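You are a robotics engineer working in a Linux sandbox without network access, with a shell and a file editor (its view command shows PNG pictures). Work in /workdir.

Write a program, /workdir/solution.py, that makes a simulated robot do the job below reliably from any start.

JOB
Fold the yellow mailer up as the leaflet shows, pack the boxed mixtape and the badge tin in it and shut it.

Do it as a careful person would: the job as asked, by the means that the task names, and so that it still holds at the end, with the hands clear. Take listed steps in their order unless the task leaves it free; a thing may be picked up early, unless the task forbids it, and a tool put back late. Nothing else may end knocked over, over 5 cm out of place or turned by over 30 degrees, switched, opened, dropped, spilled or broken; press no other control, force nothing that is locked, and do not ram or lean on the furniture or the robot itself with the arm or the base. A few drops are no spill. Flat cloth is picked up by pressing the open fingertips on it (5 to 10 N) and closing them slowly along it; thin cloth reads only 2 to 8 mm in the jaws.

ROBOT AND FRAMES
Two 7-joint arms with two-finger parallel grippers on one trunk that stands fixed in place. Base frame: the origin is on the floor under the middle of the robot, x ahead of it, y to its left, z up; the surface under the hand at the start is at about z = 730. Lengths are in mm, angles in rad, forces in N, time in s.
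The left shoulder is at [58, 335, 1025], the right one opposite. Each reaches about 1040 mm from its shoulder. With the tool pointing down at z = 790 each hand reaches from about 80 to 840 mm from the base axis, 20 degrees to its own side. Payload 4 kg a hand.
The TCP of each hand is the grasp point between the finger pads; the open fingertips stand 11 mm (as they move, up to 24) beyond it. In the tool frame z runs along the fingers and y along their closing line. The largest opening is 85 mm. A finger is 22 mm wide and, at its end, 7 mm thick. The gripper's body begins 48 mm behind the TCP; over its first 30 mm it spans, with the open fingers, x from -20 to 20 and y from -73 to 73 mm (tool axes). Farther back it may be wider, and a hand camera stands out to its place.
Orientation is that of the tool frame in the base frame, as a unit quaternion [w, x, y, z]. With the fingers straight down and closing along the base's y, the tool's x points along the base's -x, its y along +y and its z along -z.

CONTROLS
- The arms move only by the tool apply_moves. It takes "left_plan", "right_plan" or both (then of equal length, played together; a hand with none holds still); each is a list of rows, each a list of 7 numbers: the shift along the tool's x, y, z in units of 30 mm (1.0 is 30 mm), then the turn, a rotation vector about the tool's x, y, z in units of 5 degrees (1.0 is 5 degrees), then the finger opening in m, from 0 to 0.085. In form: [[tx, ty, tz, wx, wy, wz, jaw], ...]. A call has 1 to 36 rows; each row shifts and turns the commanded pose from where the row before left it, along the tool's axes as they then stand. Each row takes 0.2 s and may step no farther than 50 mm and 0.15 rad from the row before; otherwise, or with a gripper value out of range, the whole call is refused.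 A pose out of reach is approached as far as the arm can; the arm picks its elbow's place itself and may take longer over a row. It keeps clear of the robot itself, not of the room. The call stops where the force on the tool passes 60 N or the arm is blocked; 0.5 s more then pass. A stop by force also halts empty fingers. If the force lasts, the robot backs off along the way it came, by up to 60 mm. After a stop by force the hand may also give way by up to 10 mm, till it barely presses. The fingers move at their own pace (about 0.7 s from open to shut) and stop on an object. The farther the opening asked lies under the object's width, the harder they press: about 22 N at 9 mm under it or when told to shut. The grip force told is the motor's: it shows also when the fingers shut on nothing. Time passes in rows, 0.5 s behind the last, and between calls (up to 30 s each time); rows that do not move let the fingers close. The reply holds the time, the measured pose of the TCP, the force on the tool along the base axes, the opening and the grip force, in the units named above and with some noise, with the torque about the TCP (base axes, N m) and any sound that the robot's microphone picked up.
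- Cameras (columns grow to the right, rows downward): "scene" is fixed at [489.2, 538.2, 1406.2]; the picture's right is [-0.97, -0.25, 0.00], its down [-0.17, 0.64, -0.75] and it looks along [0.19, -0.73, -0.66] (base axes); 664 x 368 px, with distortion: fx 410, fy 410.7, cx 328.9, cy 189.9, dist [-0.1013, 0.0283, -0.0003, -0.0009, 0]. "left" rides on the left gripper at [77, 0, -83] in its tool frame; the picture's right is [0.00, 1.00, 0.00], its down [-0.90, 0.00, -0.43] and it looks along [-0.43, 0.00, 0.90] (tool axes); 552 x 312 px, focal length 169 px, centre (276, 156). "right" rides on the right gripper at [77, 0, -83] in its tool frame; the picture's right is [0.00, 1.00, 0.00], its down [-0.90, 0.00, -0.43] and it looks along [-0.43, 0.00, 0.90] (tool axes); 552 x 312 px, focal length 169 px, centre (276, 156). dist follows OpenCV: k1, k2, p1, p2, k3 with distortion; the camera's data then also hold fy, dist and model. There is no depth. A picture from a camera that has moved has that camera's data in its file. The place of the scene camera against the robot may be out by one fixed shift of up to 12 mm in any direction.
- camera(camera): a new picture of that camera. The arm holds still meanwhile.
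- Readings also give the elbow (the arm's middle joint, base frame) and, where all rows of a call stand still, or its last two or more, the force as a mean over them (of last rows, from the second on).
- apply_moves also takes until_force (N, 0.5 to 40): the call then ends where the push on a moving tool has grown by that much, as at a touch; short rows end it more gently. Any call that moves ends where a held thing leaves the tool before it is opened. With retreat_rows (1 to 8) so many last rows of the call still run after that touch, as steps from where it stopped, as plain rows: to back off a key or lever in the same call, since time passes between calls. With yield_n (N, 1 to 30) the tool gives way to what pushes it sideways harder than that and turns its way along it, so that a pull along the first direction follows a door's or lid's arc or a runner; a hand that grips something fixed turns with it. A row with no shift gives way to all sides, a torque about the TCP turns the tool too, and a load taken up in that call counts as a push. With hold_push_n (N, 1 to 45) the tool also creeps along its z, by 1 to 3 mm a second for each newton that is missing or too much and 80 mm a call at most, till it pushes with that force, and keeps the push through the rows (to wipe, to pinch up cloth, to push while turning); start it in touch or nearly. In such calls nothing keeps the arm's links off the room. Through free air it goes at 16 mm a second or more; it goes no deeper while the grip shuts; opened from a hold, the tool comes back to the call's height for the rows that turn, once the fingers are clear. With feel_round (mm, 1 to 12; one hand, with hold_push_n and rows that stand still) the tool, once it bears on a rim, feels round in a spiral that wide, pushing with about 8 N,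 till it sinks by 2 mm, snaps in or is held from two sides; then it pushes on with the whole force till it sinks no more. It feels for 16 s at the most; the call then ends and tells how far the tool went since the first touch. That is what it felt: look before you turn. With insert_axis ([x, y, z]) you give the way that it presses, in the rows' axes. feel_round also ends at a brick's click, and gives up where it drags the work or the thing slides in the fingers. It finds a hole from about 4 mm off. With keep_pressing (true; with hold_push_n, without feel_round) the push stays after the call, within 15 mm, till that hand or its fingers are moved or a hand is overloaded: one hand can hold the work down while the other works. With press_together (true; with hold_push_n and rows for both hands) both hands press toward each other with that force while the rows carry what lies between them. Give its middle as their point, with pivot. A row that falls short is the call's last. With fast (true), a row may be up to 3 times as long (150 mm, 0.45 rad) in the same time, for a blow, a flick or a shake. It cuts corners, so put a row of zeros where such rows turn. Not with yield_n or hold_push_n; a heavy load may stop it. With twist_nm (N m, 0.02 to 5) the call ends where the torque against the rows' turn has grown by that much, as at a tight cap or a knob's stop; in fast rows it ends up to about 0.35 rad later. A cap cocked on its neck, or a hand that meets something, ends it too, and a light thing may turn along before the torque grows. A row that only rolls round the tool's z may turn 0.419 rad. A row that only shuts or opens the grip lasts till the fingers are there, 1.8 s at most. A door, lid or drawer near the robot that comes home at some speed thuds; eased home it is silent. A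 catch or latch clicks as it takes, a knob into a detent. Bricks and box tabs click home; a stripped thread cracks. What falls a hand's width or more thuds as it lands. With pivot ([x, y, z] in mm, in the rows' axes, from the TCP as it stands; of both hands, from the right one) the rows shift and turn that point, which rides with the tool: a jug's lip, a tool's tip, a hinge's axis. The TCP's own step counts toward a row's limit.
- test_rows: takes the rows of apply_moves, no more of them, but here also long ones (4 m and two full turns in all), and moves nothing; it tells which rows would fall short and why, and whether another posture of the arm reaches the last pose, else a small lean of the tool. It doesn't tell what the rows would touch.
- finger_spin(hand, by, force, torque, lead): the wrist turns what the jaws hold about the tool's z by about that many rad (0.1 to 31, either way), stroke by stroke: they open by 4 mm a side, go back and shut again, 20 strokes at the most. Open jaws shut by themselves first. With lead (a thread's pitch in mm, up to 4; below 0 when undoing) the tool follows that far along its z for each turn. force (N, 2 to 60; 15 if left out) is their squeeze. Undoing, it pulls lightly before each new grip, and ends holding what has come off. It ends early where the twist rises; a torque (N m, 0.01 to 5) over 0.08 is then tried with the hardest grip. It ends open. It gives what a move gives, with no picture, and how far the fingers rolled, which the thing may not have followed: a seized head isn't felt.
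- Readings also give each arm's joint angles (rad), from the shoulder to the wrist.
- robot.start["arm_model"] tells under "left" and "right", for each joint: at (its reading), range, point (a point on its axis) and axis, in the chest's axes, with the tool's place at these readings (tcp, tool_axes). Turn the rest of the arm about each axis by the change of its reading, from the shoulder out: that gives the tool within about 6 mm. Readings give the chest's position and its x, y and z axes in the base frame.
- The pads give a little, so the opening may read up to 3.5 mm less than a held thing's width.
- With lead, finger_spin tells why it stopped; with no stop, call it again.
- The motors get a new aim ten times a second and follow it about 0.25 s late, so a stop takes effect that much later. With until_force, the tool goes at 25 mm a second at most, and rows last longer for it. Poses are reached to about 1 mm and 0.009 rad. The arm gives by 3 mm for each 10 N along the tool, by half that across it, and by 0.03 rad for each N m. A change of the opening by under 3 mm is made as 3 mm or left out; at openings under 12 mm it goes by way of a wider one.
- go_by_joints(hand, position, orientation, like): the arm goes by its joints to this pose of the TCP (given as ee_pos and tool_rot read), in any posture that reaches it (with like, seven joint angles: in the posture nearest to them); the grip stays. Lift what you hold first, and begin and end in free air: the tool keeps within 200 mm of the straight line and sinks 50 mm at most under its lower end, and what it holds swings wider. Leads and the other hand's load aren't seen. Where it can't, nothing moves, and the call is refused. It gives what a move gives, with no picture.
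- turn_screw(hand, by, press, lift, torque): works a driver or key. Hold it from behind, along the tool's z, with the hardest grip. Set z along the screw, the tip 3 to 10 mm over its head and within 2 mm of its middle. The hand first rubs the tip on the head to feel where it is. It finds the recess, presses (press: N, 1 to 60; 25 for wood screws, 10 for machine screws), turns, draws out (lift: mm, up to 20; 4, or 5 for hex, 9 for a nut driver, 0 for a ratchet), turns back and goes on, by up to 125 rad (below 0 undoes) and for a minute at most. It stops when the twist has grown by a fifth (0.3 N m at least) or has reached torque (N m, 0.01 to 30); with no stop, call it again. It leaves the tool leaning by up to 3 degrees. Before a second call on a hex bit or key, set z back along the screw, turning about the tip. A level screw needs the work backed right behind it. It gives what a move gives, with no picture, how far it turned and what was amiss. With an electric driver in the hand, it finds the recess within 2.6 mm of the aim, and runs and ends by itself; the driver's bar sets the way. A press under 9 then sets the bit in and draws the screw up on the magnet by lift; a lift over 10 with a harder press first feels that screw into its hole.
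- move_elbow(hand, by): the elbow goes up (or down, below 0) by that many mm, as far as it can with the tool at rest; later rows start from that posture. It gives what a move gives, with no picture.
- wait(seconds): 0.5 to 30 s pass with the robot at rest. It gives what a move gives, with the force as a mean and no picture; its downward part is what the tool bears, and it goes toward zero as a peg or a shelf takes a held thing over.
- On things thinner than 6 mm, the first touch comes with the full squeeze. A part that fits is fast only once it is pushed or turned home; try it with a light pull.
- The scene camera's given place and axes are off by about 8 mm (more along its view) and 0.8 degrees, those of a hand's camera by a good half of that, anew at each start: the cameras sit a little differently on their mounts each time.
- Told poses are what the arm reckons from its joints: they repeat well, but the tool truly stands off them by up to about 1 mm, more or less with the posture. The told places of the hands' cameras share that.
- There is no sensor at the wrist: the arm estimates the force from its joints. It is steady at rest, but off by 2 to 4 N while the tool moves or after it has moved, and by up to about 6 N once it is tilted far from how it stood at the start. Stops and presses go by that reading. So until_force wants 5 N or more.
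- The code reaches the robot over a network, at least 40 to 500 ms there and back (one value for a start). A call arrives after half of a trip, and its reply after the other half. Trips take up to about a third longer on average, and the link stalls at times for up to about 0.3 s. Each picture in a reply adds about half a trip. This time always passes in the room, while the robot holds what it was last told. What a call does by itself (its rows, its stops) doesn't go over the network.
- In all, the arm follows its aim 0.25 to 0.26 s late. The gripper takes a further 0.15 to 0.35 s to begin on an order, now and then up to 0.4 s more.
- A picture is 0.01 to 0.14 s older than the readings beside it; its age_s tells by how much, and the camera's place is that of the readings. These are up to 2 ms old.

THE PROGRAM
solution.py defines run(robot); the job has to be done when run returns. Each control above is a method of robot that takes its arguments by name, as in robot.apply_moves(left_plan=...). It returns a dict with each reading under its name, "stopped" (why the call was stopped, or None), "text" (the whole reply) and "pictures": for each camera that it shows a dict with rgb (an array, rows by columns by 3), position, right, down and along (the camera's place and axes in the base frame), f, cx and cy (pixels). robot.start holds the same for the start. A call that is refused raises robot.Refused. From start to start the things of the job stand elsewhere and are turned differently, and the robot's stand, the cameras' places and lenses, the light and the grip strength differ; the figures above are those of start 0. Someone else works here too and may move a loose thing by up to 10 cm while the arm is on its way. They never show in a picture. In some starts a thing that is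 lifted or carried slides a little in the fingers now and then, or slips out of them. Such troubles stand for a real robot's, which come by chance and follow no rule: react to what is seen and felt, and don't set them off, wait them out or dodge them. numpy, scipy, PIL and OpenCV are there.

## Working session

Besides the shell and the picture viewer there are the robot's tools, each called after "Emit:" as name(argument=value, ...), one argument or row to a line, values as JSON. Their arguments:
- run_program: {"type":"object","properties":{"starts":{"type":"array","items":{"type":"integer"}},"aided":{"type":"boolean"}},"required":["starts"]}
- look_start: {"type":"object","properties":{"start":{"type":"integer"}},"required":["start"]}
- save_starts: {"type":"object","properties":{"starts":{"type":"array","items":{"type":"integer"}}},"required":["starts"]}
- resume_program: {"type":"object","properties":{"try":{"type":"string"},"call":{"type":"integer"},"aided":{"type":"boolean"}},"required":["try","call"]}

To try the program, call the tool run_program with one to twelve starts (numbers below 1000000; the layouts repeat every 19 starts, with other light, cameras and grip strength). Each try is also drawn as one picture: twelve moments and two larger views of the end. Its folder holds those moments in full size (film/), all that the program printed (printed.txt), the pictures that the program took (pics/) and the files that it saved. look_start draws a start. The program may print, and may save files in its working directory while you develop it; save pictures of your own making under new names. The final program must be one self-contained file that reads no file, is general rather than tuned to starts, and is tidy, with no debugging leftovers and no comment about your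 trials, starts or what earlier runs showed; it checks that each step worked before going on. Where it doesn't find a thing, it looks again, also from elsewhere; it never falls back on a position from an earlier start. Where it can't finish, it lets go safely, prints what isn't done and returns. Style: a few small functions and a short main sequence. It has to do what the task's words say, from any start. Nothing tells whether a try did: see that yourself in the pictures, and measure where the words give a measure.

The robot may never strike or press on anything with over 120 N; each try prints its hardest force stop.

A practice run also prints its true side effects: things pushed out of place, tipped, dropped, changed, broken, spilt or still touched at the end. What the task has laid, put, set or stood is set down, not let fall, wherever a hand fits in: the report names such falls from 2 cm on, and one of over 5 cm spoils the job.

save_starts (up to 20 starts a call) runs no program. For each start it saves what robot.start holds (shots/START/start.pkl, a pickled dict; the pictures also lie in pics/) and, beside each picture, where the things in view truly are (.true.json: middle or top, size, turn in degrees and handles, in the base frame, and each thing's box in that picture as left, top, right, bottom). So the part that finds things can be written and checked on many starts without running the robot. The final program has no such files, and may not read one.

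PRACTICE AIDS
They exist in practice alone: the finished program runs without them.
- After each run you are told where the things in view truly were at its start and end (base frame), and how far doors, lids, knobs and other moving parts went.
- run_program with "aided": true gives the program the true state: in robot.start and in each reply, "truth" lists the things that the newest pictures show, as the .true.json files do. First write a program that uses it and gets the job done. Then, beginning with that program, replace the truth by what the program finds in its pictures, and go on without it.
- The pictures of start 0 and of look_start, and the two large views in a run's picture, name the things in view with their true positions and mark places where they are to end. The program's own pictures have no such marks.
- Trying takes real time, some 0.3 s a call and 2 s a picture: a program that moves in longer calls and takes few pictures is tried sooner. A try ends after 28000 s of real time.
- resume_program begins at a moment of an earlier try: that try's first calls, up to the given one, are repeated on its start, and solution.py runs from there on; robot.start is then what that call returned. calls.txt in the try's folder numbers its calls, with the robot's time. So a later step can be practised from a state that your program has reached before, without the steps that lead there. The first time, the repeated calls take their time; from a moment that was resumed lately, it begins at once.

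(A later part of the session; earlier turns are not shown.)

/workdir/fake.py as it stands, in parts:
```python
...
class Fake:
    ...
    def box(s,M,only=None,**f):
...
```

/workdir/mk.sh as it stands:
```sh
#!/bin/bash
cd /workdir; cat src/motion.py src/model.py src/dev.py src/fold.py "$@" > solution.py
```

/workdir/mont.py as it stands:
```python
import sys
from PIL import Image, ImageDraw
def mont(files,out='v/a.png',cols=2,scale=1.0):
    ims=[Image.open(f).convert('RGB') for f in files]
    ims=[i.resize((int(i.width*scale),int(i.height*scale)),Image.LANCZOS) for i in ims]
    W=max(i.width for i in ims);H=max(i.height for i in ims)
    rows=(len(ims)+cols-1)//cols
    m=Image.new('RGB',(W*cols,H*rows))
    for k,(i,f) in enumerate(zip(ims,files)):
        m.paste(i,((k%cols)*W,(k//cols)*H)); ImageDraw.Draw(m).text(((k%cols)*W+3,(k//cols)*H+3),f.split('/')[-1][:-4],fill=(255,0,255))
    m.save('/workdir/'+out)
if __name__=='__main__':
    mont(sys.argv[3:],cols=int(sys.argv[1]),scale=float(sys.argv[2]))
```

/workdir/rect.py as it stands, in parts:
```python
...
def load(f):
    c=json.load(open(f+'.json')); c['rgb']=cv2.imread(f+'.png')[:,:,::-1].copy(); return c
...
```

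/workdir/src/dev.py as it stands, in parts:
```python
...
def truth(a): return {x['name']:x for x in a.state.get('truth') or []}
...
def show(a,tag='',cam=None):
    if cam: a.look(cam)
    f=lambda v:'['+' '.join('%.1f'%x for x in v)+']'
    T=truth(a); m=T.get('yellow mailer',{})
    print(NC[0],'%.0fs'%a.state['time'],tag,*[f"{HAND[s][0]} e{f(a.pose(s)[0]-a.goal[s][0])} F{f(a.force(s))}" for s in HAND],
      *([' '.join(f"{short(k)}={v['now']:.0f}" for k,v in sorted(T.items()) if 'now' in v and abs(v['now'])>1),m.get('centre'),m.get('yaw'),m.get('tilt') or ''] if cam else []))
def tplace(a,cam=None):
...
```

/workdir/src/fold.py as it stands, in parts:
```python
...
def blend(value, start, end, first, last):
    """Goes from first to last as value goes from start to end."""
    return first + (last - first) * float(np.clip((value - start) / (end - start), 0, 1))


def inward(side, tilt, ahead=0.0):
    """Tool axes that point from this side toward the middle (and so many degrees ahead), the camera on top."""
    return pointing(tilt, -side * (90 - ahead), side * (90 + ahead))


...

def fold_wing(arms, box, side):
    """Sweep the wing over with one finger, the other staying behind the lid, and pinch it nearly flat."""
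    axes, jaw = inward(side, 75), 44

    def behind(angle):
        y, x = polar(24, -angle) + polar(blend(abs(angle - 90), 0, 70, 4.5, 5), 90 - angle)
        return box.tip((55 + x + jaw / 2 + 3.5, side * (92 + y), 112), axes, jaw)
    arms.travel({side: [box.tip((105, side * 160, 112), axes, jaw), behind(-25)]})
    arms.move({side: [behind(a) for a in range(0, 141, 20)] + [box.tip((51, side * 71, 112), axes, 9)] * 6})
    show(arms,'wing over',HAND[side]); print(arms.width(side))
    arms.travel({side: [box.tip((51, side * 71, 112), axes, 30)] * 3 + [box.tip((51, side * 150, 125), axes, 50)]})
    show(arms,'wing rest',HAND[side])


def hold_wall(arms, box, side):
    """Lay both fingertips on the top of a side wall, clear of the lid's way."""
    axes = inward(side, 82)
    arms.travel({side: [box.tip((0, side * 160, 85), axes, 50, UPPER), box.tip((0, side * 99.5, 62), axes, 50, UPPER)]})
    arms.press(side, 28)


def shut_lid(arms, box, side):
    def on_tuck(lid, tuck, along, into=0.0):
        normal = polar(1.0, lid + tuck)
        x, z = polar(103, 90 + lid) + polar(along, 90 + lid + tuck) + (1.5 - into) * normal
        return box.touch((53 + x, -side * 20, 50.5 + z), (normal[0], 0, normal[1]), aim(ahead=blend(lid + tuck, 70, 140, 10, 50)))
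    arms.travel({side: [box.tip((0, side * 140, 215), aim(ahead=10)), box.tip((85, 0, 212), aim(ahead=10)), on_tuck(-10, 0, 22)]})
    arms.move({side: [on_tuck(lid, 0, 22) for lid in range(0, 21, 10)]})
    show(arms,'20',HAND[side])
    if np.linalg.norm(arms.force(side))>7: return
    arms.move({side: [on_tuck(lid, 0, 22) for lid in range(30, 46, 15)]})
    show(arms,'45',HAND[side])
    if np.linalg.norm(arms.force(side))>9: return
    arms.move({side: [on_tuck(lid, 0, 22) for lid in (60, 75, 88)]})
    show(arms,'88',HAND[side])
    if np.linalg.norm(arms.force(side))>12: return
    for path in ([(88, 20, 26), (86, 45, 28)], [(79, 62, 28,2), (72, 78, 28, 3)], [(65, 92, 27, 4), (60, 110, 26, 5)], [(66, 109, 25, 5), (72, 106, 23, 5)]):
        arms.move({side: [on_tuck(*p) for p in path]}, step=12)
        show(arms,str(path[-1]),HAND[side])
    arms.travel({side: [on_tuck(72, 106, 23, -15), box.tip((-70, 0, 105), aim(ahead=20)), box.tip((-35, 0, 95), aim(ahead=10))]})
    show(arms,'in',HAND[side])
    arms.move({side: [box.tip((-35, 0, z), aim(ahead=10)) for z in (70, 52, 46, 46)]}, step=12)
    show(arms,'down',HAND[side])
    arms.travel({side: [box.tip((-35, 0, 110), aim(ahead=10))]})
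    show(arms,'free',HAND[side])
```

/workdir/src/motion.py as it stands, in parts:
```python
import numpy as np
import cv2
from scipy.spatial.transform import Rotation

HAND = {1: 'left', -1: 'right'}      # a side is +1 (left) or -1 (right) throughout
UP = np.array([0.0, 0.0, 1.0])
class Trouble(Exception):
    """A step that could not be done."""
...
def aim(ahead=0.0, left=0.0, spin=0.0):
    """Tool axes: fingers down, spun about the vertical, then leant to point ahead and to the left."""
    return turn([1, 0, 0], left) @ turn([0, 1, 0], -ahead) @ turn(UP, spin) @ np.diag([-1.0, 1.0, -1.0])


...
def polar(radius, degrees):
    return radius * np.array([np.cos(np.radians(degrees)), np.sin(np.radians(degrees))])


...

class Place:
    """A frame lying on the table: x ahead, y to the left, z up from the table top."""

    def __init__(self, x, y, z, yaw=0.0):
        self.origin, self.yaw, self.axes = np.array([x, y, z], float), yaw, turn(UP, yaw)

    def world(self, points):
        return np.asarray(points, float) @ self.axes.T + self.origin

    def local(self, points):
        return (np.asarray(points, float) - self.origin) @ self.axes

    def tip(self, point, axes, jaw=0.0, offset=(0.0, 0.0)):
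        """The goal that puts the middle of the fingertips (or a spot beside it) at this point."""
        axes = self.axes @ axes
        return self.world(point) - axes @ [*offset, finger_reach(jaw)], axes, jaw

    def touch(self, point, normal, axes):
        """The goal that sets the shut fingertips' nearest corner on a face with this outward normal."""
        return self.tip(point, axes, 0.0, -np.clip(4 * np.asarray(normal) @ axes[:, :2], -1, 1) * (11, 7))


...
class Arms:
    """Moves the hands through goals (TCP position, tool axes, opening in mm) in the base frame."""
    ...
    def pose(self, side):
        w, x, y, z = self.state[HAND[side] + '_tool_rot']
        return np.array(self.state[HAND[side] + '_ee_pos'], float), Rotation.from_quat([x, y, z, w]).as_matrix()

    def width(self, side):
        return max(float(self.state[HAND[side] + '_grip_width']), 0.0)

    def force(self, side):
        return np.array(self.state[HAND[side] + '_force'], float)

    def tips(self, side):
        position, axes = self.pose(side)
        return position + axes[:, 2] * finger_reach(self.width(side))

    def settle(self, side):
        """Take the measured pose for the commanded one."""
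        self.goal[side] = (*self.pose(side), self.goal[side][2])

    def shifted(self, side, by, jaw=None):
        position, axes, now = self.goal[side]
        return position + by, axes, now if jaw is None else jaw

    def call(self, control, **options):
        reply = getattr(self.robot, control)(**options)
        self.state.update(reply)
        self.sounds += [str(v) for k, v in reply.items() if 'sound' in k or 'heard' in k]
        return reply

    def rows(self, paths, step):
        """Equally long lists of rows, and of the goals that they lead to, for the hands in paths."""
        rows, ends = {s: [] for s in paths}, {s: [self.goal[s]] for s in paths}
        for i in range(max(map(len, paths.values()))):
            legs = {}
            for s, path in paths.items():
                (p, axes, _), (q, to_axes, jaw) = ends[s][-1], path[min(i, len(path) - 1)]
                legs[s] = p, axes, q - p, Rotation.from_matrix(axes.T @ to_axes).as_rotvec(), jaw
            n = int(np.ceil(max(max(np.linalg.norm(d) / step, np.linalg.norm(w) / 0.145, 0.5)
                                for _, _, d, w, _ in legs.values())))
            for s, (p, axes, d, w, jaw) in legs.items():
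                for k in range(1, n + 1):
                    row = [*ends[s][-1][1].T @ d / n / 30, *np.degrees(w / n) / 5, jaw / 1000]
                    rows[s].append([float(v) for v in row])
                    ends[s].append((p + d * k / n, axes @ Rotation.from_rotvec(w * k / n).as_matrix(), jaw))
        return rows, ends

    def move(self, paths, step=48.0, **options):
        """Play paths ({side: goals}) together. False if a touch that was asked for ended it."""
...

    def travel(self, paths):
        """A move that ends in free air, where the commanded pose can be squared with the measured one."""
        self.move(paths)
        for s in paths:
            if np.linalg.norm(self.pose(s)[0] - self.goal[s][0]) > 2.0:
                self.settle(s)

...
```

Emit:
resume_program(
  try="runs/032_start4",
  call=126,
  aided=true,
)

```text
start 4: the program ran to its end; ended at 224 s after 25 calls; force stops 0; side effects: tape mailer flap is still touched; tape mailer right roll is still touched; picture: runs/033_start4/film.png
truly, at the start (base frame, mm): yellow mailer middle [619.0, -1.0, 731.0], turned -93.0 degrees; boxed mixtape middle [876.0, 204.0, 764.0], turned -106.0 degrees; yellow mailer inside top [623.0, -2.0, 733.0], turned -93.0 degrees; badge tin middle [735.0, -231.0, 740.0], turned -75.0 degrees; yellow mailer left front ear middle [549.0, 125.0, 731.0], turned to -0.0 degrees (shut 90.0, open 0.0); yellow mailer right front ear middle [538.0, -120.0, 731.0], turned to -0.0 degrees (shut 90.0, open 0.0); yellow mailer left inner wall middle [627.0, 182.0, 731.0], turned to 0.0 degrees (shut 90.0, open 0.0); yellow mailer left wall top middle [626.0, 154.0, 731.0], turned to 0.0 degrees (shut 90.0, open 0.0); yellow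 mailer right inner wall middle [610.0, -184.0, 731.0], turned to 0.0 degrees (shut 90.0, open 0.0); yellow mailer left outer wall middle [624.0, 127.0, 731.0], turned to 0.0 degrees (shut 90.0, open 0.0); yellow mailer right wall top middle [612.0, -157.0, 731.0], turned to 0.0 degrees (shut 90.0, open 0.0); yellow mailer right outer wall middle [613.0, -129.0, 731.0], turned to 0.0 degrees (shut 90.0, open 0.0); yellow mailer front wall middle [542.0, 2.0, 731.0], turned to 0.0 degrees (shut 90.0, open 0.0); yellow mailer left back ear middle [700.0, 118.0, 731.0], turned to 0.0 degrees (shut 90.0, open 0.0); yellow mailer right back ear middle [689.0, -127.0, 731.0], turned to 0.0 degrees (shut 90.0, open 0.0); yellow mailer back wall middle [696.0, -5.0, 731.0], turned to -0.0 degrees (shut 90.0, open 0.0)
truly, at the end (base frame, mm): yellow mailer middle [555.0, 0.0, 731.0], turned -90.0 degrees; boxed mixtape middle [876.0, 204.0, 764.0], turned -106.0 degrees; badge tin middle [735.0, -231.0, 740.0], turned -75.0 degrees; yellow mailer right wall top middle [554.0, -99.0, 780.0], turned to 92.9 degrees (shut 90.0, open 0.0); yellow mailer right lid wing middle [552.0, -93.0, 792.0], turned to 88.6 degrees (shut 90.0, open 0.0); yellow mailer tuck flap middle [499.0, 0.0, 840.0], turned to 8.2 degrees (shut 90.0, open 0.0); yellow mailer right outer wall middle [554.0, -103.0, 756.0], turned to 90.5 degrees (shut 90.0, open 0.0); yellow mailer right inner wall middle [554.0, -96.0, 756.0], turned to 86.3 degrees (shut 90.0, open 0.0); yellow mailer lid middle [562.0, 0.0, 806.0], turned to 58.1 degrees (shut 90.0, open 0.0); yellow mailer front wall middle [502.0, 0.0, 756.0], turned to 90.7 degrees (shut 90.0, open 0.0); yellow mailer left lid wing middle [553.0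, 92.0, 792.0], turned to 90.7 degrees (shut 90.0, open 0.0); yellow mailer back wall middle [607.0, 0.0, 756.0], turned to 91.3 degrees (shut 90.0, open 0.0); yellow mailer left wall top middle [555.0, 100.0, 780.0], turned to 92.3 degrees (shut 90.0, open 0.0); yellow mailer left inner wall middle [555.0, 96.0, 756.0], turned to 86.9 degrees (shut 90.0, open 0.0); yellow mailer left outer wall middle [555.0, 103.0, 756.0], turned to 89.4 degrees (shut 90.0, open 0.0)
truly, parts that move: yellow mailer left front ear turns from 90 (shut) to 0 (open) degrees: -0 at the start, -0 to 89.5 on the way, 89.4 at the end; yellow mailer right front ear turns from 90 (shut) to 0 (open) degrees: -0 at the start, -0 to 90.1 on the way, 90.1 at the end; yellow mailer left inner wall turns from 90 (shut) to 0 (open) degrees: 0 at the start, 0 to 86.9 on the way, 86.9 at the end; yellow mailer left wall top turns from 90 (shut) to 0 (open) degrees: 0 at the start, 0 to 92.4 on the way, 92.3 at the end; yellow mailer right inner wall turns from 90 (shut) to 0 (open) degrees: 0 at the start, 0 to 86.4 on the way, 86.3 at the end; yellow mailer left outer wall turns from 90 (shut) to 0 (open) degrees: 0 at the start, 0 to 89.4 on the way, 89.4 at the end; yellow mailer right wall top turns from 90 (shut) to 0 (open) degrees: 0 at the start, 0 to 92.9 on the way, 92.9 at the end; yellow mailer right outer wall turns from 90 (shut) to 0 (open) degrees: 0 at the start, 0 to 90.6 on the way, 90.5 at the end
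 F[1.3 0.1 -0.4] r e[0.0 0.0 0.0] F[-3.3 -3.2 27.1] back=90 front=89 LFe=89 Linner=87 Lwing=91 Louter=89 Lwall top=92 Rwing=87 Router=91 Rwall top=93 [554.0, -1.0, 731.0] -90.0 
[  0.9 -98.   62.5]
7 209s 20 l e[0.8 2.2 1.2] F[2.3 -0.4 -0.6] r e[0.2 0.2 0.0] F[-3.3 -2.9 26.8] back=92 front=89 Linner=87 Lwing=91 Louter=89 Lwall top=92 lid=17 Rinner=86 Rwing=87 Router=90 Rwall top=93 tuck flap=2 [554.0, 0.0, 731.0] -90.0 
9 210s 45 l e[0.3 1.7 1.0] F[2.7 -0.9 0.2] r e[0.2 0.2 0.0] F[-3.0 -2.7 27.0] back=92 front=89 LFe=89 Linner=87 Lwing=91 Lwall top=92 lid=42 Rinner=86 Rwing=88 Router=91 Rwall top=93 tuck flap=2 [554.0, 0.0, 731.0] -90.0 
11 212s 88 l e[0.5 1.4 0.3] F[0.3 -0.2 2.6] r e[0.3 0.3 0.0] F[-2.6 -2.5 26.7] back=92 front=89 LFe=89 Linner=87 Lwing=91 Louter=89 Lwall top=92 lid=86 Rwing=89 Router=91 Rwall top=93 tuck flap=2 [554.0, 0.0, 731.0] -90.0 
13 214s (86, 45, 28) l e[1.7 0.0 6.5] F[0.6 0.0 12.1] r e[0.3 0.3 0.0] F[-2.8 -2.2 26.2] back=92 front=91 LFe=89 Linner=87 Lwing=91 Louter=89 Lwall top=92 lid=87 Rwing=89 Router=90 Rwall top=93 tuck flap=30 [554.0, 0.0, 731.0] -90.0 
15 215s (72, 78, 28, 3) l e[-3.4 -0.1 1.2] F[-6.5 -1.0 4.0] r e[0.4 0.4 0.0] F[-2.2 -2.1 26.4] back=91 front=91 LFe=90 Linner=87 Lwing=91 Louter=89 Lwall top=92 lid=87 Rwing=89 Router=91 Rwall top=93 tuck flap=25 [554.0, 0.0, 731.0] -90.0 
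17 216s (60, 110, 26, 5) l e[-0.1 1.3 -0.4] F[-1.3 -0.8 -0.6] r e[0.5 0.4 0.0] F[-2.5 -2.1 26.6] back=91 front=91 LFe=90 Linner=87 Lwing=91 Louter=89 Lwall top=92 lid=85 Rwing=89 Router=91 Rwall top=93 tuck flap=12 [555.0, 0.0, 731.0] -90.0 
19 218s (72, 106, 23, 5) l e[3.5 1.2 9.8] F[1.3 2.7 18.1] r e[0.5 0.4 0.0] F[-1.4 -1.7 26.5] back=91 front=91 LFe=90 Linner=87 Lwing=91 Louter=89 Lwall top=92 lid=88 Rwing=89 Router=91 Rwall top=93 tuck flap=12 [555.0, 0.0, 731.0] -90.0 
21 220s in l e[0.0 0.8 0.4] F[-1.6 1.2 1.2] r e[0.5 0.6 0.1] F[-2.5 -0.7 27.5] back=92 front=91 LFe=89 Linner=87 Lwing=91 Louter=89 Lwall top=92 lid=65 Rwing=89 Router=90 Rwall top=93 tuck flap=12 [555.0, 0.0, 731.0] -90.0 
23 222s down l e[0.7 1.3 8.6] F[-4.7 4.1 19.5] r e[0.5 0.6 0.1] F[-1.4 -0.7 27.0] back=91 front=91 LFe=89 Linner=87 Lwing=91 Lwall top=92 lid=88 Rinner=86 Rwing=89 Router=90 Rwall top=93 tuck flap=7 [555.0, 0.0, 731.0] -90.0 
25 224s free l e[0.3 1.2 -0.2] F[-1.0 0.2 -0.7] r e[0.5 0.6 0.1] F[-2.3 -0.7 27.5] back=91 front=91 LFe=89 Linner=87 Lwing=91 Lwall top=92 lid=58 Rinner=86 Rwing=89 Router=90 Rwall top=93 tuck flap=8 [555.0, 0.0, 731.0] -90.0
```

```bash
cd /workdir; ls runs/033_start4/pics | grep png | tr '\n' ' '; f=($(ls runs/033_start4/pics/*left.png)); python mont.py 2 1.3 ${f[@]:2:4}
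```

```text
165_left.png 169_right.png 173_left.png 175_left.png 177_left.png 179_left.png 181_left.png 183_left.png 185_left.png 188_left.png 190_left.png 192_left.png 
```

View /workdir/v/a.png

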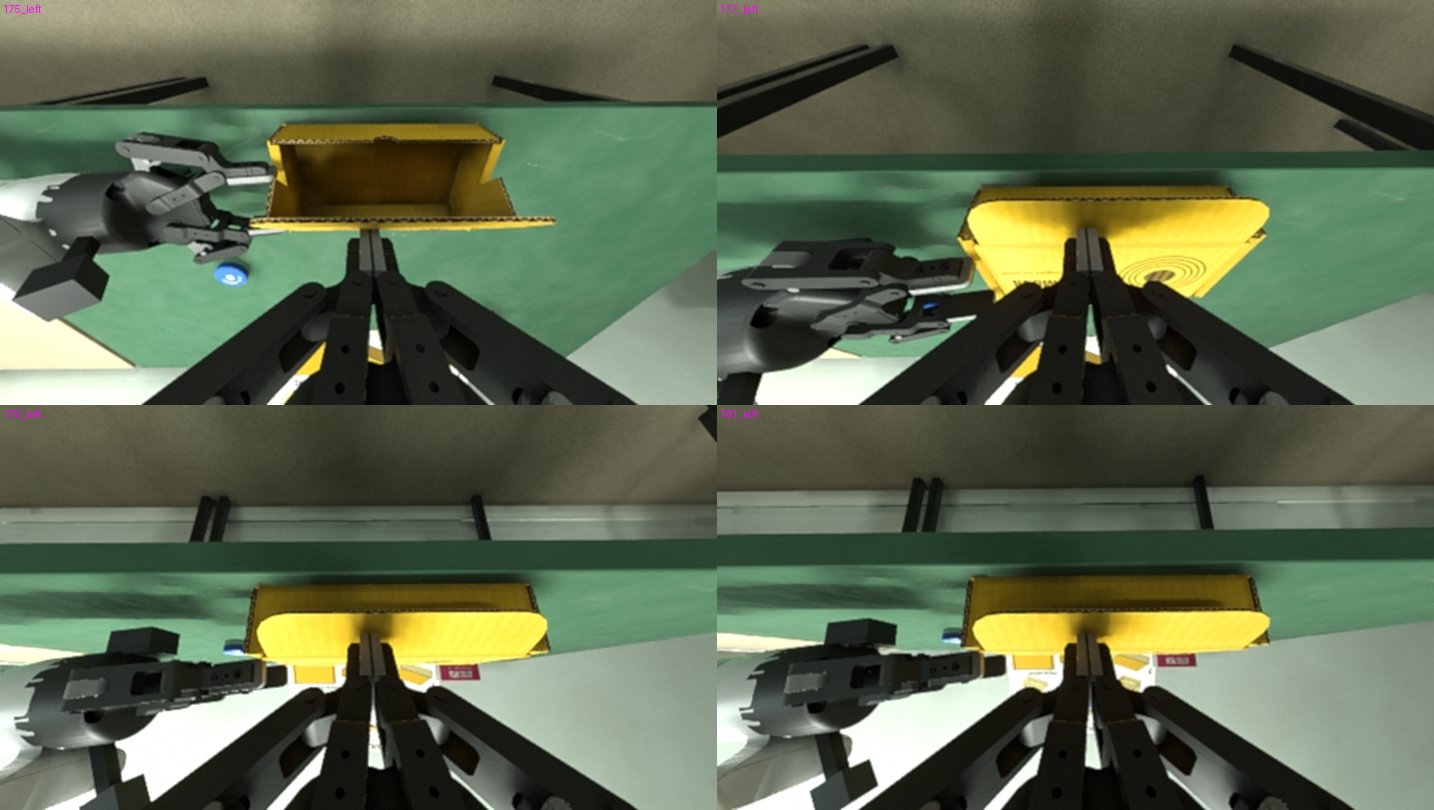

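```bash
cd /workdir; cat > t7.py <<'E'
def run(robot):
    arms=a=Arms(robot); box=M=tplace(a); side=1
    def on_tuck(lid, tuck, along, into=0.0):
        normal = polar(1.0, lid + tuck)
        x, z = polar(103, 90 + lid) + polar(along, 90 + lid + tuck) + (1.5 - into) * normal
        return box.touch((52 + x, -side * 20, 50.5 + z), (normal[0], 0, normal[1]), aim(ahead=blend(lid + tuck, 100, 160, 0, 40)))
    for p in ((88,20,32,1),(88,35,32,2),(87,50,32,3),(85,65,32,4),(81,78,32,5),(76,88,30,6),(70,98,30,7)):
        a.move({1:[on_tuck(*p)]*2},step=12); show(a,str(p),'left')
        pos,ax=a.pose(1); print('   upper',M.local(a.tips(1)-11*ax[:,0]),'lower',M.local(a.tips(1)+11*ax[:,0]),[ (k[14:],v['centre']) for k,v in truth(a).items() if 'tuck' in k])
        if np.linalg.norm(a.force(1))>30: break
E
./mk.sh t7.py; sed -n 135,139p runs/033_start4/calls.txt
```

```text
135 210.4 s camera
136 212.4 s apply_moves
137 212.5 s camera
138 214.2 s apply_moves
139 214.3 s camera
```

Emit:
resume_program(
  try="runs/033_start4",
  call=137,
  aided=true,
)

```text
start 4: the program ran to its end; ended at 221 s after 14 calls; force stops 0; side effects: tape mailer flap is still touched; tape mailer right roll is still touched; picture: runs/034_start4/film.png
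truly, at the start (base frame, mm): yellow mailer middle [619.0, -1.0, 731.0], turned -93.0 degrees; boxed mixtape middle [876.0, 204.0, 764.0], turned -106.0 degrees; yellow mailer inside top [623.0, -2.0, 733.0], turned -93.0 degrees; badge tin middle [735.0, -231.0, 740.0], turned -75.0 degrees; yellow mailer left front ear middle [549.0, 125.0, 731.0], turned to -0.0 degrees (shut 90.0, open 0.0); yellow mailer right front ear middle [538.0, -120.0, 731.0], turned to -0.0 degrees (shut 90.0, open 0.0); yellow mailer left inner wall middle [627.0, 182.0, 731.0], turned to 0.0 degrees (shut 90.0, open 0.0); yellow mailer left wall top middle [626.0, 154.0, 731.0], turned to 0.0 degrees (shut 90.0, open 0.0); yellow mailer right inner wall middle [610.0, -184.0, 731.0], turned to 0.0 degrees (shut 90.0, open 0.0); yellow mailer left outer wall middle [624.0, 127.0, 731.0], turned to 0.0 degrees (shut 90.0, open 0.0); yellow mailer right wall top middle [612.0, -157.0, 731.0], turned to 0.0 degrees (shut 90.0, open 0.0); yellow mailer right outer wall middle [613.0, -129.0, 731.0], turned to 0.0 degrees (shut 90.0, open 0.0); yellow mailer front wall middle [542.0, 2.0, 731.0], turned to 0.0 degrees (shut 90.0, open 0.0); yellow mailer left back ear middle [700.0, 118.0, 731.0], turned to 0.0 degrees (shut 90.0, open 0.0); yellow mailer right back ear middle [689.0, -127.0, 731.0], turned to 0.0 degrees (shut 90.0, open 0.0); yellow mailer back wall middle [696.0, -5.0, 731.0], turned to -0.0 degrees (shut 90.0, open 0.0)
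truly, at the end (base frame, mm): yellow mailer middle [565.0, -2.0, 731.0], turned -94.0 degrees; boxed mixtape middle [876.0, 204.0, 764.0], turned -106.0 degrees; badge tin middle [735.0, -231.0, 740.0], turned -75.0 degrees; yellow mailer right wall top middle [557.0, -101.0, 780.0], turned to 93.3 degrees (shut 90.0, open 0.0); yellow mailer tuck flap middle [497.0, 3.0, 772.0], turned to 35.2 degrees (shut 90.0, open 0.0); yellow mailer right lid wing middle [556.0, -95.0, 765.0], turned to 88.3 degrees (shut 90.0, open 0.0); yellow mailer right outer wall middle [557.0, -105.0, 756.0], turned to 90.5 degrees (shut 90.0, open 0.0); yellow mailer front wall middle [513.0, 2.0, 756.0], turned to 91.4 degrees (shut 90.0, open 0.0); yellow mailer lid middle [565.0, -2.0, 782.0], turned to 86.9 degrees (shut 90.0, open 0.0); yellow mailer back wall middle [616.0, -6.0, 756.0], turned to 91.1 degrees (shut 90.0, open 0.0); yellow mailer left lid wing middle [570.0, 89.0, 765.0], turned to 90.7 degrees (shut 90.0, open 0.0); yellow mailer left wall top middle [572.0, 98.0, 780.0], turned to 92.2 degrees (shut 90.0, open 0.0); yellow mailer left outer wall middle [572.0, 101.0, 756.0], turned to 89.4 degrees (shut 90.0, open 0.0)
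truly, parts that move: yellow mailer left front ear turns from 90 (shut) to 0 (open) degrees: -0 at the start, -0 to -0 on the way, -0 at the end; yellow mailer right front ear turns from 90 (shut) to 0 (open) degrees: -0 at the start, -0 to -0 on the way, -0 at the end; yellow mailer left inner wall turns from 90 (shut) to 0 (open) degrees: 0 at the start, 0 to 87 on the way, 87 at the end; yellow mailer left wall top turns from 90 (shut) to 0 (open) degrees: 0 at the start, 0 to 92.3 on the way, 92.2 at the end; yellow mailer right inner wall turns from 90 (shut) to 0 (open) degrees: 0 at the start, 0 to 86.4 on the way, 86.3 at the end; yellow mailer left outer wall turns from 90 (shut) to 0 (open) degrees: 0 at the start, 0 to 89.4 on the way, 89.4 at the end; yellow mailer right wall top turns from 90 (shut) to 0 (open) degrees: 0 at the start, 0 to 93.3 on the way, 93.3 at the end; yellow mailer right outer wall turns from 90 (shut) to 0 (open) degrees: 0 at the start, 0 to 90.6 on the way, 90.5 at the end
2 214s (88, 20, 32, 1) l e[2.0 -0.4 4.0] F[4.5 1.4 6.3] r e[0.0 0.0 0.0] F[-2.6 -2.5 26.6] back=92 front=90 Linner=87 Lwing=91 Louter=89 Lwall top=92 lid=87 Rinner=86 Rwing=89 Router=91 Rwall top=93 tuck flap=10 [554.0, 0.0, 731.0] -90.0 
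   upper [-77.8 -20.7  49. ] lower [-99.7 -20.6  46.6] [('tuck flap', [483.0, 0.0, 779.0])]
4 215s (88, 35, 32, 2) l e[0.7 -0.9 4.8] F[-1.6 0.3 10.8] r e[0.1 0.1 0.0] F[-2.5 -2.5 26.5] back=92 front=91 Linner=87 Lwing=91 Louter=89 Lwall top=92 lid=87 Rinner=86 Rwing=89 Router=90 Rwall top=93 tuck flap=28 [554.0, 0.0, 731.0] -90.0 
   upper [-76.6 -21.2  41.2] lower [-97.7 -21.   35.2] [('tuck flap', [485.0, 0.0, 774.0])]
6 216s (87, 50, 32, 3) l e[-2.2 -0.9 4.2] F[-5.4 -0.1 10.0] r e[0.1 0.1 0.0] F[-2.2 -1.8 26.0] back=92 front=92 Linner=87 Lwing=91 Louter=89 Lwall top=92 lid=86 Rinner=86 Rwing=89 Router=90 Rwall top=93 tuck flap=42 [554.0, 0.0, 731.0] -90.0 
   upper [-73.6 -21.2  35.8] lower [-93.5 -21.   26.5] [('tuck flap', [488.0, 0.0, 771.0])]
8 218s (85, 65, 32, 4) l e[-4.0 -0.6 2.7] F[-9.5 2.0 10.2] r e[1.4 -0.1 -0.2] F[1.7 -1.6 26.7] back=92 front=92 Linner=87 Lwing=91 Louter=89 Lwall top=92 lid=86 Rinner=86 Rwing=89 Router=90 Rwall top=93 tuck flap=51 [557.0, -1.0, 731.0] -91.0 
   upper [-68.5 -20.7  33.2] lower [-86.8 -20.6  21.1] [('tuck flap', [493.0, 0.0, 769.0])]
10 219s (81, 78, 32, 5) l e[-3.7 0.5 -0.5] F[-6.9 1.9 4.5] r e[1.7 0.1 -0.3] F[2.3 -1.2 27.4] back=92 front=92 Linner=87 Lwing=91 Louter=89 Lwall top=92 lid=86 Rinner=86 Rwing=89 Router=90 Rwall top=93 tuck flap=50 [564.0, -2.0, 731.0] -94.0 
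   upper [-61.6 -19.6  35.1] lower [-78.5 -19.6  21.1] [('tuck flap', [500.0, 2.0, 770.0])]
12 220s (76, 88, 30, 6) l e[-3.4 -0.9 -1.0] F[-5.2 0.5 1.0] r e[1.8 0.1 -0.3] F[1.3 -1.4 27.0] back=91 front=92 Linner=87 Lwing=91 Louter=89 Lwall top=92 lid=87 Rinner=86 Rwing=88 Router=90 Rwall top=93 tuck flap=42 [564.0, -2.0, 731.0] -94.0 
   upper [-55.3 -21.1  44.3] lower [-72.1 -21.   30.2] [('tuck flap', [498.0, 2.0, 771.0])]
14 221s (70, 98, 30, 7) l e[-2.1 -1.0 -1.0] F[-2.7 0.5 0.0] r e[1.8 0.2 -0.3] F[2.0 -1.4 27.5] back=91 front=91 Linner=87 Lwing=91 Louter=89 Lwall top=92 lid=87 Rinner=86 Rwing=88 Router=90 Rwall top=93 tuck flap=35 [565.0, -2.0, 731.0] -94.0 
   upper [-47.8 -21.1  54.3] lower [-64.6 -21.1  40.1] [('tuck flap', [497.0, 3.0, 772.0])]
```

```bash
cd /workdir; python - <<'E'
s=open('src/fold.py').read()
i=s.index('def fold_wing'); j=s.index('def hold_wall'); k=s.index('def shut_lid')
s=s[:i]+'''def fold_flap(arms, box, side, crease, out, axes, gap):
    """Sweep a flap of the upright lid over with one finger, the other staying behind, and pinch it to this gap."""
    jaw, behind = 44, np.array([1.0, 0.0, 0.0])

    def sweeping(angle):
        along, across = polar(24, -angle) + polar(4.5, 90 - angle)
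        return box.tip(crease + along * out + (across + jaw / 2 + 3.5) * behind, axes, jaw)
    arms.travel({side: [box.tip(crease + 65 * out + 45 * behind, axes, jaw), sweeping(-25)]})
    arms.move({side: [sweeping(a) for a in range(0, 131, 22)] + [box.tip(crease - 21 * out + (2 - gap / 2) * behind, axes, gap)] * 6})
    show(arms,'flap over',HAND[side]); print(arms.width(side))


def fold_wing(arms, box, side):
    fold_flap(arms, box, side, np.array([54, side * 92, 112]), side * np.array([0, 1, 0]), inward(side, 75), 8)


def leave_wing(arms, box, side):
    axes = inward(side, 75)
    arms.travel({side: [box.tip((48, side * 71, 112), axes, 30)] * 3 + [box.tip((45, side * 160, 125), axes, 50)]})
    show(arms,'wing rest',HAND[side])


def fold_tuck(arms, box, side):
    axes = inward(side, 0)
    arms.travel({side: [arms.shifted(side, 0 * UP, 40)] * 3 + [arms.shifted(side, 80 * UP, 44)]})
    fold_flap(arms, box, side, np.array([54, -side * 10, 153.5]), UP, axes, 24)
    arms.travel({side: [box.tip((40, -side * 10, 175), axes, 60), box.tip((40, side * 20, 200), axes, 0)]})
    show(arms,'tuck rest',HAND[side])


'''+s[j:k].replace('28)','36)')+'''def shut_lid(arms, box, side):
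    """Bring the lid down by its tuck flap, bend that in behind the front wall, and press the lid home."""
    axes = aim(ahead=10)

    def on_tuck(lid, tuck, into=0.0):
        normal = polar(1.0, lid + tuck)
        x, z = polar(103, 90 + lid) + polar(29, 90 + lid + tuck) + (1.5 - into) * normal
        return box.touch((53 + x, -side * 25, 50.5 + z), (normal[0], 0, normal[1]), axes)
    arms.travel({side: [on_tuck(0, 78, -30)]})
    for path in ([(0, 78), (12, 80), (25, 85, 1)], [(38, 92, 2), (48, 99, 3)], [(55, 106, 4), (59, 111, 5)], [(66, 110, 5), (72, 107, 5)]):
        arms.move({side: [on_tuck(*p) for p in path]}, step=14)
        show(arms,str(path[-1]),HAND[side])
        if np.linalg.norm(arms.force(side))>15: return
    arms.travel({side: [on_tuck(72, 107, -12), box.tip((-70, 0, 105), axes), box.tip((-35, 0, 100), axes)]})
    show(arms,'in',HAND[side])
    arms.move({side: [box.tip((-35, 0, z), axes) for z in (70, 52, 47, 47)]}, step=12)
    show(arms,'down',HAND[side])
    arms.travel({side: [box.tip((-35, 0, 110), axes)]})
    show(arms,'free',HAND[side])
'''
open('src/fold.py','w').write(s)
E
cat > t7.py <<'E'
def run(robot):
    a=Arms(robot); M=tplace(a); a.goal[-1]=(*a.pose(-1),0.0); a.goal[1]=(*a.pose(1),0.0)
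    steps(a,M)
def steps(a,M):
    fold_wing(a,M,-1); fold_tuck(a,M,1); leave_wing(a,M,-1)
    hold_wall(a,M,-1); shut_lid(a,M,1)
E
./mk.sh t7.py; sed -n 117,121p runs/032_start4/calls.txt;  python fake.py "
M=Place(554,0,730,0); a.travel({-1:[M.tip((56,-260,216),inward(-1,0))]}); grip_lid(a,M,1); F.box(M,['front','outer','top','back'],back=89,front=89,wing=70,back_ear=89,front_ear=89,outer=90,top=90,inner=90); steps(a,M)"
```

```text
117 182.3 s apply_moves
118 185.0 s apply_moves
119 185.1 s camera
120 188.1 s apply_moves
121 191.4 s apply_moves
0.0
8.0
7 fold_flap 387 {'left far': 733.4}
24.0
12 hold_wall 414 {'r:Router': -1.1, 'r:Rtop': -0.2, 'r:Rfront ear': 0.3, 'r:Rback ear': 0.3}
13 hold_wall 414 {'r:Router': -1.1, 'r:Rtop': 0.4, 'r:Rfront ear': 0.3, 'r:Rback ear': 0.3}
18 shut_lid 427 {'l:front': 0.3}
19 shut_lid 430 {'l:front': 4.9}
20 shut_lid 432 {'l:front': 5.1}
time 42.30000000000001 calls 21
```

```bash
cd /workdir; python - <<'E'
s=open('src/fold.py').read()
s=s.replace("def fold_tuck(arms, box, side):\n    axes = inward(side, 0)","def fold_tuck(arms, box, side):\n    axes = inward(side, 10)")
open('src/fold.py','w').write(s)
E
./mk.sh t7.py;  python fake.py "
M=Place(554,0,730,0); a.travel({-1:[M.tip((56,-260,216),inward(-1,0))]}); grip_lid(a,M,1); steps(a,M)"
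```

```text
0.0
8.0
24.0
time 42.70000000000002 calls 21
```

Emit:
resume_program(
  try="runs/032_start4",
  call=119,
  aided=true,
)

```text
start 4: the program crashed; ended at 192 s after 2 calls; force stops 0; side effects: tape mailer lid is still touched; tape mailer flap is still touched; tape mailer right dust is still touched; picture: runs/035_start4/film.png
truly, at the start (base frame, mm): yellow mailer middle [619.0, -1.0, 731.0], turned -93.0 degrees; boxed mixtape middle [876.0, 204.0, 764.0], turned -106.0 degrees; yellow mailer inside top [623.0, -2.0, 733.0], turned -93.0 degrees; badge tin middle [735.0, -231.0, 740.0], turned -75.0 degrees; yellow mailer left front ear middle [549.0, 125.0, 731.0], turned to -0.0 degrees (shut 90.0, open 0.0); yellow mailer right front ear middle [538.0, -120.0, 731.0], turned to -0.0 degrees (shut 90.0, open 0.0); yellow mailer left inner wall middle [627.0, 182.0, 731.0], turned to 0.0 degrees (shut 90.0, open 0.0); yellow mailer left wall top middle [626.0, 154.0, 731.0], turned to 0.0 degrees (shut 90.0, open 0.0); yellow mailer right inner wall middle [610.0, -184.0, 731.0], turned to 0.0 degrees (shut 90.0, open 0.0); yellow mailer left outer wall middle [624.0, 127.0, 731.0], turned to 0.0 degrees (shut 90.0, open 0.0); yellow mailer right wall top middle [612.0, -157.0, 731.0], turned to 0.0 degrees (shut 90.0, open 0.0); yellow mailer right outer wall middle [613.0, -129.0, 731.0], turned to 0.0 degrees (shut 90.0, open 0.0); yellow mailer front wall middle [542.0, 2.0, 731.0], turned to 0.0 degrees (shut 90.0, open 0.0); yellow mailer left back ear middle [700.0, 118.0, 731.0], turned to 0.0 degrees (shut 90.0, open 0.0); yellow mailer right back ear middle [689.0, -127.0, 731.0], turned to 0.0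 degrees (shut 90.0, open 0.0); yellow mailer back wall middle [696.0, -5.0, 731.0], turned to -0.0 degrees (shut 90.0, open 0.0)
truly, at the end (base frame, mm): yellow mailer middle [554.0, -1.0, 732.0], turned -90.0 degrees; boxed mixtape middle [876.0, 204.0, 764.0], turned -106.0 degrees; yellow mailer inside top [558.0, -1.0, 733.0], turned -90.0 degrees; badge tin middle [735.0, -231.0, 740.0], turned -75.0 degrees; yellow mailer tuck flap middle [607.0, -1.0, 903.0], turned to 0.1 degrees (shut 90.0, open 0.0); yellow mailer right lid wing middle [603.0, -76.0, 833.0], turned to 167.7 degrees (shut 90.0, open 0.0); yellow mailer lid middle [607.0, -1.0, 832.0], turned to 0.2 degrees (shut 90.0, open 0.0); yellow mailer right wall top middle [554.0, -101.0, 780.0], turned to 92.8 degrees (shut 90.0, open 0.0); yellow mailer right inner wall middle [554.0, -97.0, 756.0], turned to 86.4 degrees (shut 90.0, open 0.0); yellow mailer right outer wall middle [554.0, -104.0, 756.0], turned to 89.4 degrees (shut 90.0, open 0.0); yellow mailer left lid wing middle [590.0, 91.0, 833.0], turned to 90.8 degrees (shut 90.0, open 0.0); yellow mailer back wall middle [607.0, -1.0, 756.0], turned to 89.7 degrees (shut 90.0, open 0.0); yellow mailer left wall top middle [554.0, 100.0, 781.0], turned to 92.3 degrees (shut 90.0, open 0.0); yellow mailer front wall middle [501.0, -1.0, 756.0], turned to 89.4 degrees (shut 90.0, open 0.0); yellow mailer left inner wall middle [554.0, 96.0, 756.0], turned to 86.9 degrees (shut 90.0, open 0.0); yellow mailer left outer wall middle [554.0, 103.0, 756.0], turned to 89.4 degrees (shut 90.0, open 0.0)
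truly, parts that move: yellow mailer left front ear turns from 90 (shut) to 0 (open) degrees: -0 at the start, -0 to -0 on the way, -0 at the end; yellow mailer right front ear turns from 90 (shut) to 0 (open) degrees: -0 at the start, -0 to 89.4 on the way, 89.4 at the end; yellow mailer left inner wall turns from 90 (shut) to 0 (open) degrees: 0 at the start, 0 to 86.9 on the way, 86.9 at the end; yellow mailer left wall top turns from 90 (shut) to 0 (open) degrees: 0 at the start, 0 to 92.4 on the way, 92.3 at the end; yellow mailer right inner wall turns from 90 (shut) to 0 (open) degrees: 0 at the start, 0 to 86.4 on the way, 86.4 at the end; yellow mailer left outer wall turns from 90 (shut) to 0 (open) degrees: 0 at the start, 0 to 89.4 on the way, 89.4 at the end; yellow mailer right wall top turns from 90 (shut) to 0 (open) degrees: 0 at the start, 0 to 92.9 on the way, 92.8 at the end; yellow mailer right outer wall turns from 90 (shut) to 0 (open) degrees: 0 at the start, 0 to 89.4 on the way, 89.4 at the end
Traceback (most recent call last):
  File "solution.py", line 438, in run
    steps(a,M)
    ~~~~~^^^^^
  File "solution.py", line 440, in steps
    fold_wing(a,M,-1); fold_tuck(a,M,1); leave_wing(a,M,-1)
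    ~~~~~~~~~^^^^^^^^
  File "solution.py", line 393, in fold_wing
    fold_flap(arms, box, side, np.array([54, side * 92, 112]), side * np.array([0, 1, 0]), inward(side, 75), 8)
    ~~~~~~~~~^^^^^^^^^^^^^^^^^^^^^^^^^^^^^^^^^^^^^^^^^^^^^^^^^^^^^^^^^^^^^^^^^^^^^^^^^^^^^^^^^^^^^^^^^^^^^^^^^^
  File "solution.py", line 388, in fold_flap
    arms.move({side: [sweeping(a) for a in range(0, 131, 22)] + [box.tip(crease - 21 * out + (2 - gap / 2) * behind, axes, gap)] * 6})
    ~~~~~~~~~^^^^^^^^^^^^^^^^^^^^^^^^^^^^^^^^^^^^^^^^^^^^^^^^^^^^^^^^^^^^^^^^^^^^^^^^^^^^^^^^^^^^^^^^^^^^^^^^^^^^^^^^^^^^^^^^^^^^^^^^^
  File "solution.py", line 130, in move
    raise Trouble(reply['stopped'] or short[0])
<run_path>.Trouble: stopped in row 12 (right hand): the held thing left the tool; the commanded pose is now the measured one
```

```bash
cd /workdir; python - <<'E'
s=open('src/motion.py').read()
i=s.index('    def rows(self'); j=s.index('    def travel(self')
s=s[:i]+'''    def steps(self, paths, step):
        """Cut paths ({side: goals}, played together) into a list of {side: goal}, each one row from the last."""
        steps = [{s: self.goal[s] for s in paths}]
        for i in range(max(map(len, paths.values()))):
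            legs = {}
            for s, path in paths.items():
                (p, axes, _), (q, to_axes, jaw) = steps[-1][s], path[min(i, len(path) - 1)]
                legs[s] = p, axes, q - p, Rotation.from_matrix(axes.T @ to_axes).as_rotvec(), jaw
            n = int(np.ceil(max(max(np.linalg.norm(d) / step, np.linalg.norm(w) / 0.145, 0.5)
                                for _, _, d, w, _ in legs.values())))
            steps += [{s: (p + d * k / n, axes @ Rotation.from_rotvec(w * k / n).as_matrix(), jaw)
                       for s, (p, axes, d, w, jaw) in legs.items()} for k in range(1, n + 1)]
        return steps[1:]

    def move(self, paths, step=48.0, carrying=False, **options):
        """Play paths together. False if ended by a touch that was asked for, or by losing what is carried."""
        steps = self.steps(paths, step)
        while steps:
            part, plans = steps[:36], {}
            for s in paths:
                goals = [self.goal[s]] + [each[s] for each in part]
                plans[HAND[s] + '_plan'] = [row(a, b) for a, b in zip(goals, goals[1:])]
            reply = self.call('apply_moves', **plans, **options)
            why = reply['stopped'] or ''.join(f'{k}: {v}' for k, v in reply.items() if 'as far as the arm can' in k)
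            if not why:
                self.goal.update(part[-1])
                steps = steps[36:]
                continue
            done = min(int((re.findall(r'row (\\d+)', why) or [1])[0]), len(part))
            self.goal.update(part[done - 1])
            for s in HAND:
                self.settle(s)
            if 'left the tool' in why and not carrying:      # only a flap that sprang out of the fingers
                rest = steps[done:]
                steps = self.steps({s: [each[s] for each in rest] for s in paths}, step) if rest else []
            elif 'left the tool' in why or 'as much as was asked' in why:
                return False
            else:
                raise Trouble(why)
        return True

'''+s[j:]
s=s.replace('''class Place:''','''def row(start, end):
    """The row of apply_moves that leads from one goal (TCP position, tool axes, opening) to the next."""
    shift, spin = (end[0] - start[0]) @ start[1], Rotation.from_matrix(start[1].T @ end[1]).as_rotvec()
    return [float(v) for v in (*shift / 30, *np.degrees(spin) / 5, end[2] / 1000)]


class Place:''').replace('import numpy as np\nimport cv2\n','import re\n\nimport cv2\nimport numpy as np\n')
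open('src/motion.py','w').write(s)
E
./mk.sh t7.py;  python fake.py "
M=Place(554,0,730,0); a.travel({-1:[M.tip((56,-260,216),inward(-1,0))]}); grip_lid(a,M,1); steps(a,M)"
```

```text
0.0
8.0
24.0
time 42.70000000000002 calls 21
```

Emit:
resume_program(
  try="runs/032_start4",
  call=119,
  aided=true,
)

```text
start 4: the program crashed; ended at 205 s after 13 calls; force stops 0; side effects: none; picture: runs/036_start4/film.png
truly, at the start (base frame, mm): yellow mailer middle [619.0, -1.0, 731.0], turned -93.0 degrees; boxed mixtape middle [876.0, 204.0, 764.0], turned -106.0 degrees; yellow mailer inside top [623.0, -2.0, 733.0], turned -93.0 degrees; badge tin middle [735.0, -231.0, 740.0], turned -75.0 degrees; yellow mailer left front ear middle [549.0, 125.0, 731.0], turned to -0.0 degrees (shut 90.0, open 0.0); yellow mailer right front ear middle [538.0, -120.0, 731.0], turned to -0.0 degrees (shut 90.0, open 0.0); yellow mailer left inner wall middle [627.0, 182.0, 731.0], turned to 0.0 degrees (shut 90.0, open 0.0); yellow mailer left wall top middle [626.0, 154.0, 731.0], turned to 0.0 degrees (shut 90.0, open 0.0); yellow mailer right inner wall middle [610.0, -184.0, 731.0], turned to 0.0 degrees (shut 90.0, open 0.0); yellow mailer left outer wall middle [624.0, 127.0, 731.0], turned to 0.0 degrees (shut 90.0, open 0.0); yellow mailer right wall top middle [612.0, -157.0, 731.0], turned to 0.0 degrees (shut 90.0, open 0.0); yellow mailer right outer wall middle [613.0, -129.0, 731.0], turned to 0.0 degrees (shut 90.0, open 0.0); yellow mailer front wall middle [542.0, 2.0, 731.0], turned to 0.0 degrees (shut 90.0, open 0.0); yellow mailer left back ear middle [700.0, 118.0, 731.0], turned to 0.0 degrees (shut 90.0, open 0.0); yellow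 mailer right back ear middle [689.0, -127.0, 731.0], turned to 0.0 degrees (shut 90.0, open 0.0); yellow mailer back wall middle [696.0, -5.0, 731.0], turned to -0.0 degrees (shut 90.0, open 0.0)
truly, at the end (base frame, mm): yellow mailer middle [565.0, 11.0, 731.0], turned -95.0 degrees; boxed mixtape middle [876.0, 204.0, 764.0], turned -106.0 degrees; yellow mailer inside top [569.0, 10.0, 733.0], turned -95.0 degrees; yellow mailer right wall top middle [556.0, -89.0, 780.0], turned to 92.8 degrees (shut 90.0, open 0.0); yellow mailer right outer wall middle [556.0, -93.0, 756.0], turned to 89.4 degrees (shut 90.0, open 0.0); yellow mailer right inner wall middle [557.0, -86.0, 756.0], turned to 86.4 degrees (shut 90.0, open 0.0); yellow mailer tuck flap middle [603.0, 7.0, 900.0], turned to 31.4 degrees (shut 90.0, open 0.0); yellow mailer right lid wing middle [591.0, -81.0, 832.0], turned to 100.3 degrees (shut 90.0, open 0.0); yellow mailer lid middle [615.0, 6.0, 831.0], turned to 0.5 degrees (shut 90.0, open 0.0); yellow mailer left lid wing middle [606.0, 99.0, 832.0], turned to 90.7 degrees (shut 90.0, open 0.0); yellow mailer back wall middle [617.0, 6.0, 756.0], turned to 90.7 degrees (shut 90.0, open 0.0); yellow mailer front wall middle [512.0, 15.0, 756.0], turned to 89.4 degrees (shut 90.0, open 0.0); yellow mailer left wall top middle [573.0, 110.0, 780.0], turned to 92.3 degrees (shut 90.0, open 0.0); yellow mailer left inner wall middle [573.0, 107.0, 756.0], turned to 86.9 degrees (shut 90.0, open 0.0); yellow mailer left outer wall middle [573.0, 114.0, 756.0], turned to 89.4 degrees (shut 90.0, open 0.0)
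truly, parts that move: yellow mailer left front ear turns from 90 (shut) to 0 (open) degrees: -0 at the start, -0 to -0 on the way, -0 at the end; yellow mailer right front ear turns from 90 (shut) to 0 (open) degrees: -0 at the start, -0 to -0 on the way, -0 at the end; yellow mailer left inner wall turns from 90 (shut) to 0 (open) degrees: 0 at the start, 0 to 86.9 on the way, 86.9 at the end; yellow mailer left wall top turns from 90 (shut) to 0 (open) degrees: 0 at the start, 0 to 92.3 on the way, 92.3 at the end; yellow mailer right inner wall turns from 90 (shut) to 0 (open) degrees: 0 at the start, 0 to 86.4 on the way, 86.4 at the end; yellow mailer left outer wall turns from 90 (shut) to 0 (open) degrees: 0 at the start, 0 to 89.4 on the way, 89.4 at the end; yellow mailer right wall top turns from 90 (shut) to 0 (open) degrees: 0 at the start, 0 to 92.8 on the way, 92.8 at the end; yellow mailer right outer wall turns from 90 (shut) to 0 (open) degrees: 0 at the start, 0 to 89.4 on the way, 89.4 at the end
3 191s flap over l e[1.3 2.2 0.2] F[0.0 1.9 0.0] r e[-0.0 -1.3 -0.4] F[0.4 -2.4 -0.1] back=90 front=89 Linner=87 Lwing=91 Louter=89 Lwall top=92 Rinner=86 Rwing=162 Router=89 Rwall top=93 [555.0, 2.0, 732.0] -90.0 
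8.8
7 199s flap over l e[0.0 0.0 0.0] F[2.2 0.9 4.9] r e[0.0 0.0 0.0] F[-1.2 0.2 -0.9] back=91 front=89 Linner=87 Lwing=91 Louter=89 Lwall top=92 lid=4 Rinner=86 Rwing=170 Router=89 Rwall top=93 tuck flap=55 [551.0, -2.0, 733.0] -86.0 2
28.0
9 201s tuck rest l e[0.0 0.0 0.0] F[-0.8 -0.8 -1.7] r e[1.4 -0.9 -0.3] F[0.0 -0.3 1.8] back=91 front=89 Linner=87 Lwing=91 Louter=89 Lwall top=92 Rinner=86 Rwing=161 Router=89 Rwall top=93 tuck flap=31 [563.0, 6.0, 732.0] -96.0 1
11 202s wing rest l e[0.1 -0.2 0.0] F[-0.6 -1.4 -1.1] r e[0.3 -1.2 0.8] F[1.1 1.3 -0.3] back=91 front=89 Linner=87 Lwing=91 Louter=89 Lwall top=92 Rinner=86 Rwing=100 Router=89 Rwall top=93 tuck flap=31 [565.0, 11.0, 731.0] -95.0 
Traceback (most recent call last):
  File "solution.py", line 453, in run
    steps(a,M)
    ~~~~~^^^^^
  File "solution.py", line 456, in steps
    hold_wall(a,M,-1); shut_lid(a,M,1)
    ~~~~~~~~~^^^^^^^^
  File "solution.py", line 429, in hold_wall
    arms.press(side, 36)
    ~~~~~~~~~~^^^^^^^^^^
  File "solution.py", line 158, in press
    raise Trouble('nothing under the hand to hold')
<run_path>.Trouble: nothing under the hand to hold
```

```bash
cd /workdir; ls runs/036_start4/pics | grep png | tr '\n' ' '; f=($(ls runs/036_start4/pics/*.png)); python mont.py 2 1.3 ${f[@]:0:4}; tail -14 runs/036_start4/calls.txt;  for g in ${f[@]}; do python -c "
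import json,sys; d=json.load(open('${g%.png}.json')); print(d['position'],d['along'])"; done
```

```text
158_left.png 161_right.png 166_left.png 168_left.png 170_right.png 119 185.1 s camera
120 187.9 s apply_moves
121 191.3 s apply_moves
122 191.4 s camera
123 193.7 s apply_moves
124 194.9 s apply_moves
125 199.0 s apply_moves
126 199.1 s camera
127 200.6 s apply_moves
128 200.7 s camera
129 202.2 s apply_moves
130 202.3 s camera
131 203.7 s apply_moves
132 205.3 s apply_moves
[607.4, -86.8, 971.3] [0.0029, 0.4326, -0.9016]
[604.9, -156.8, 943.1] [0.0103, 0.7585, -0.6517]
[596.7, -68.2, 991.1] [0.0053, 0.2622, -0.965]
[593.8, -36.7, 1042.7] [0.0031, 0.2688, -0.9632]
[598.0, -242.7, 955.9] [0.0087, 0.7598, -0.6502]
```

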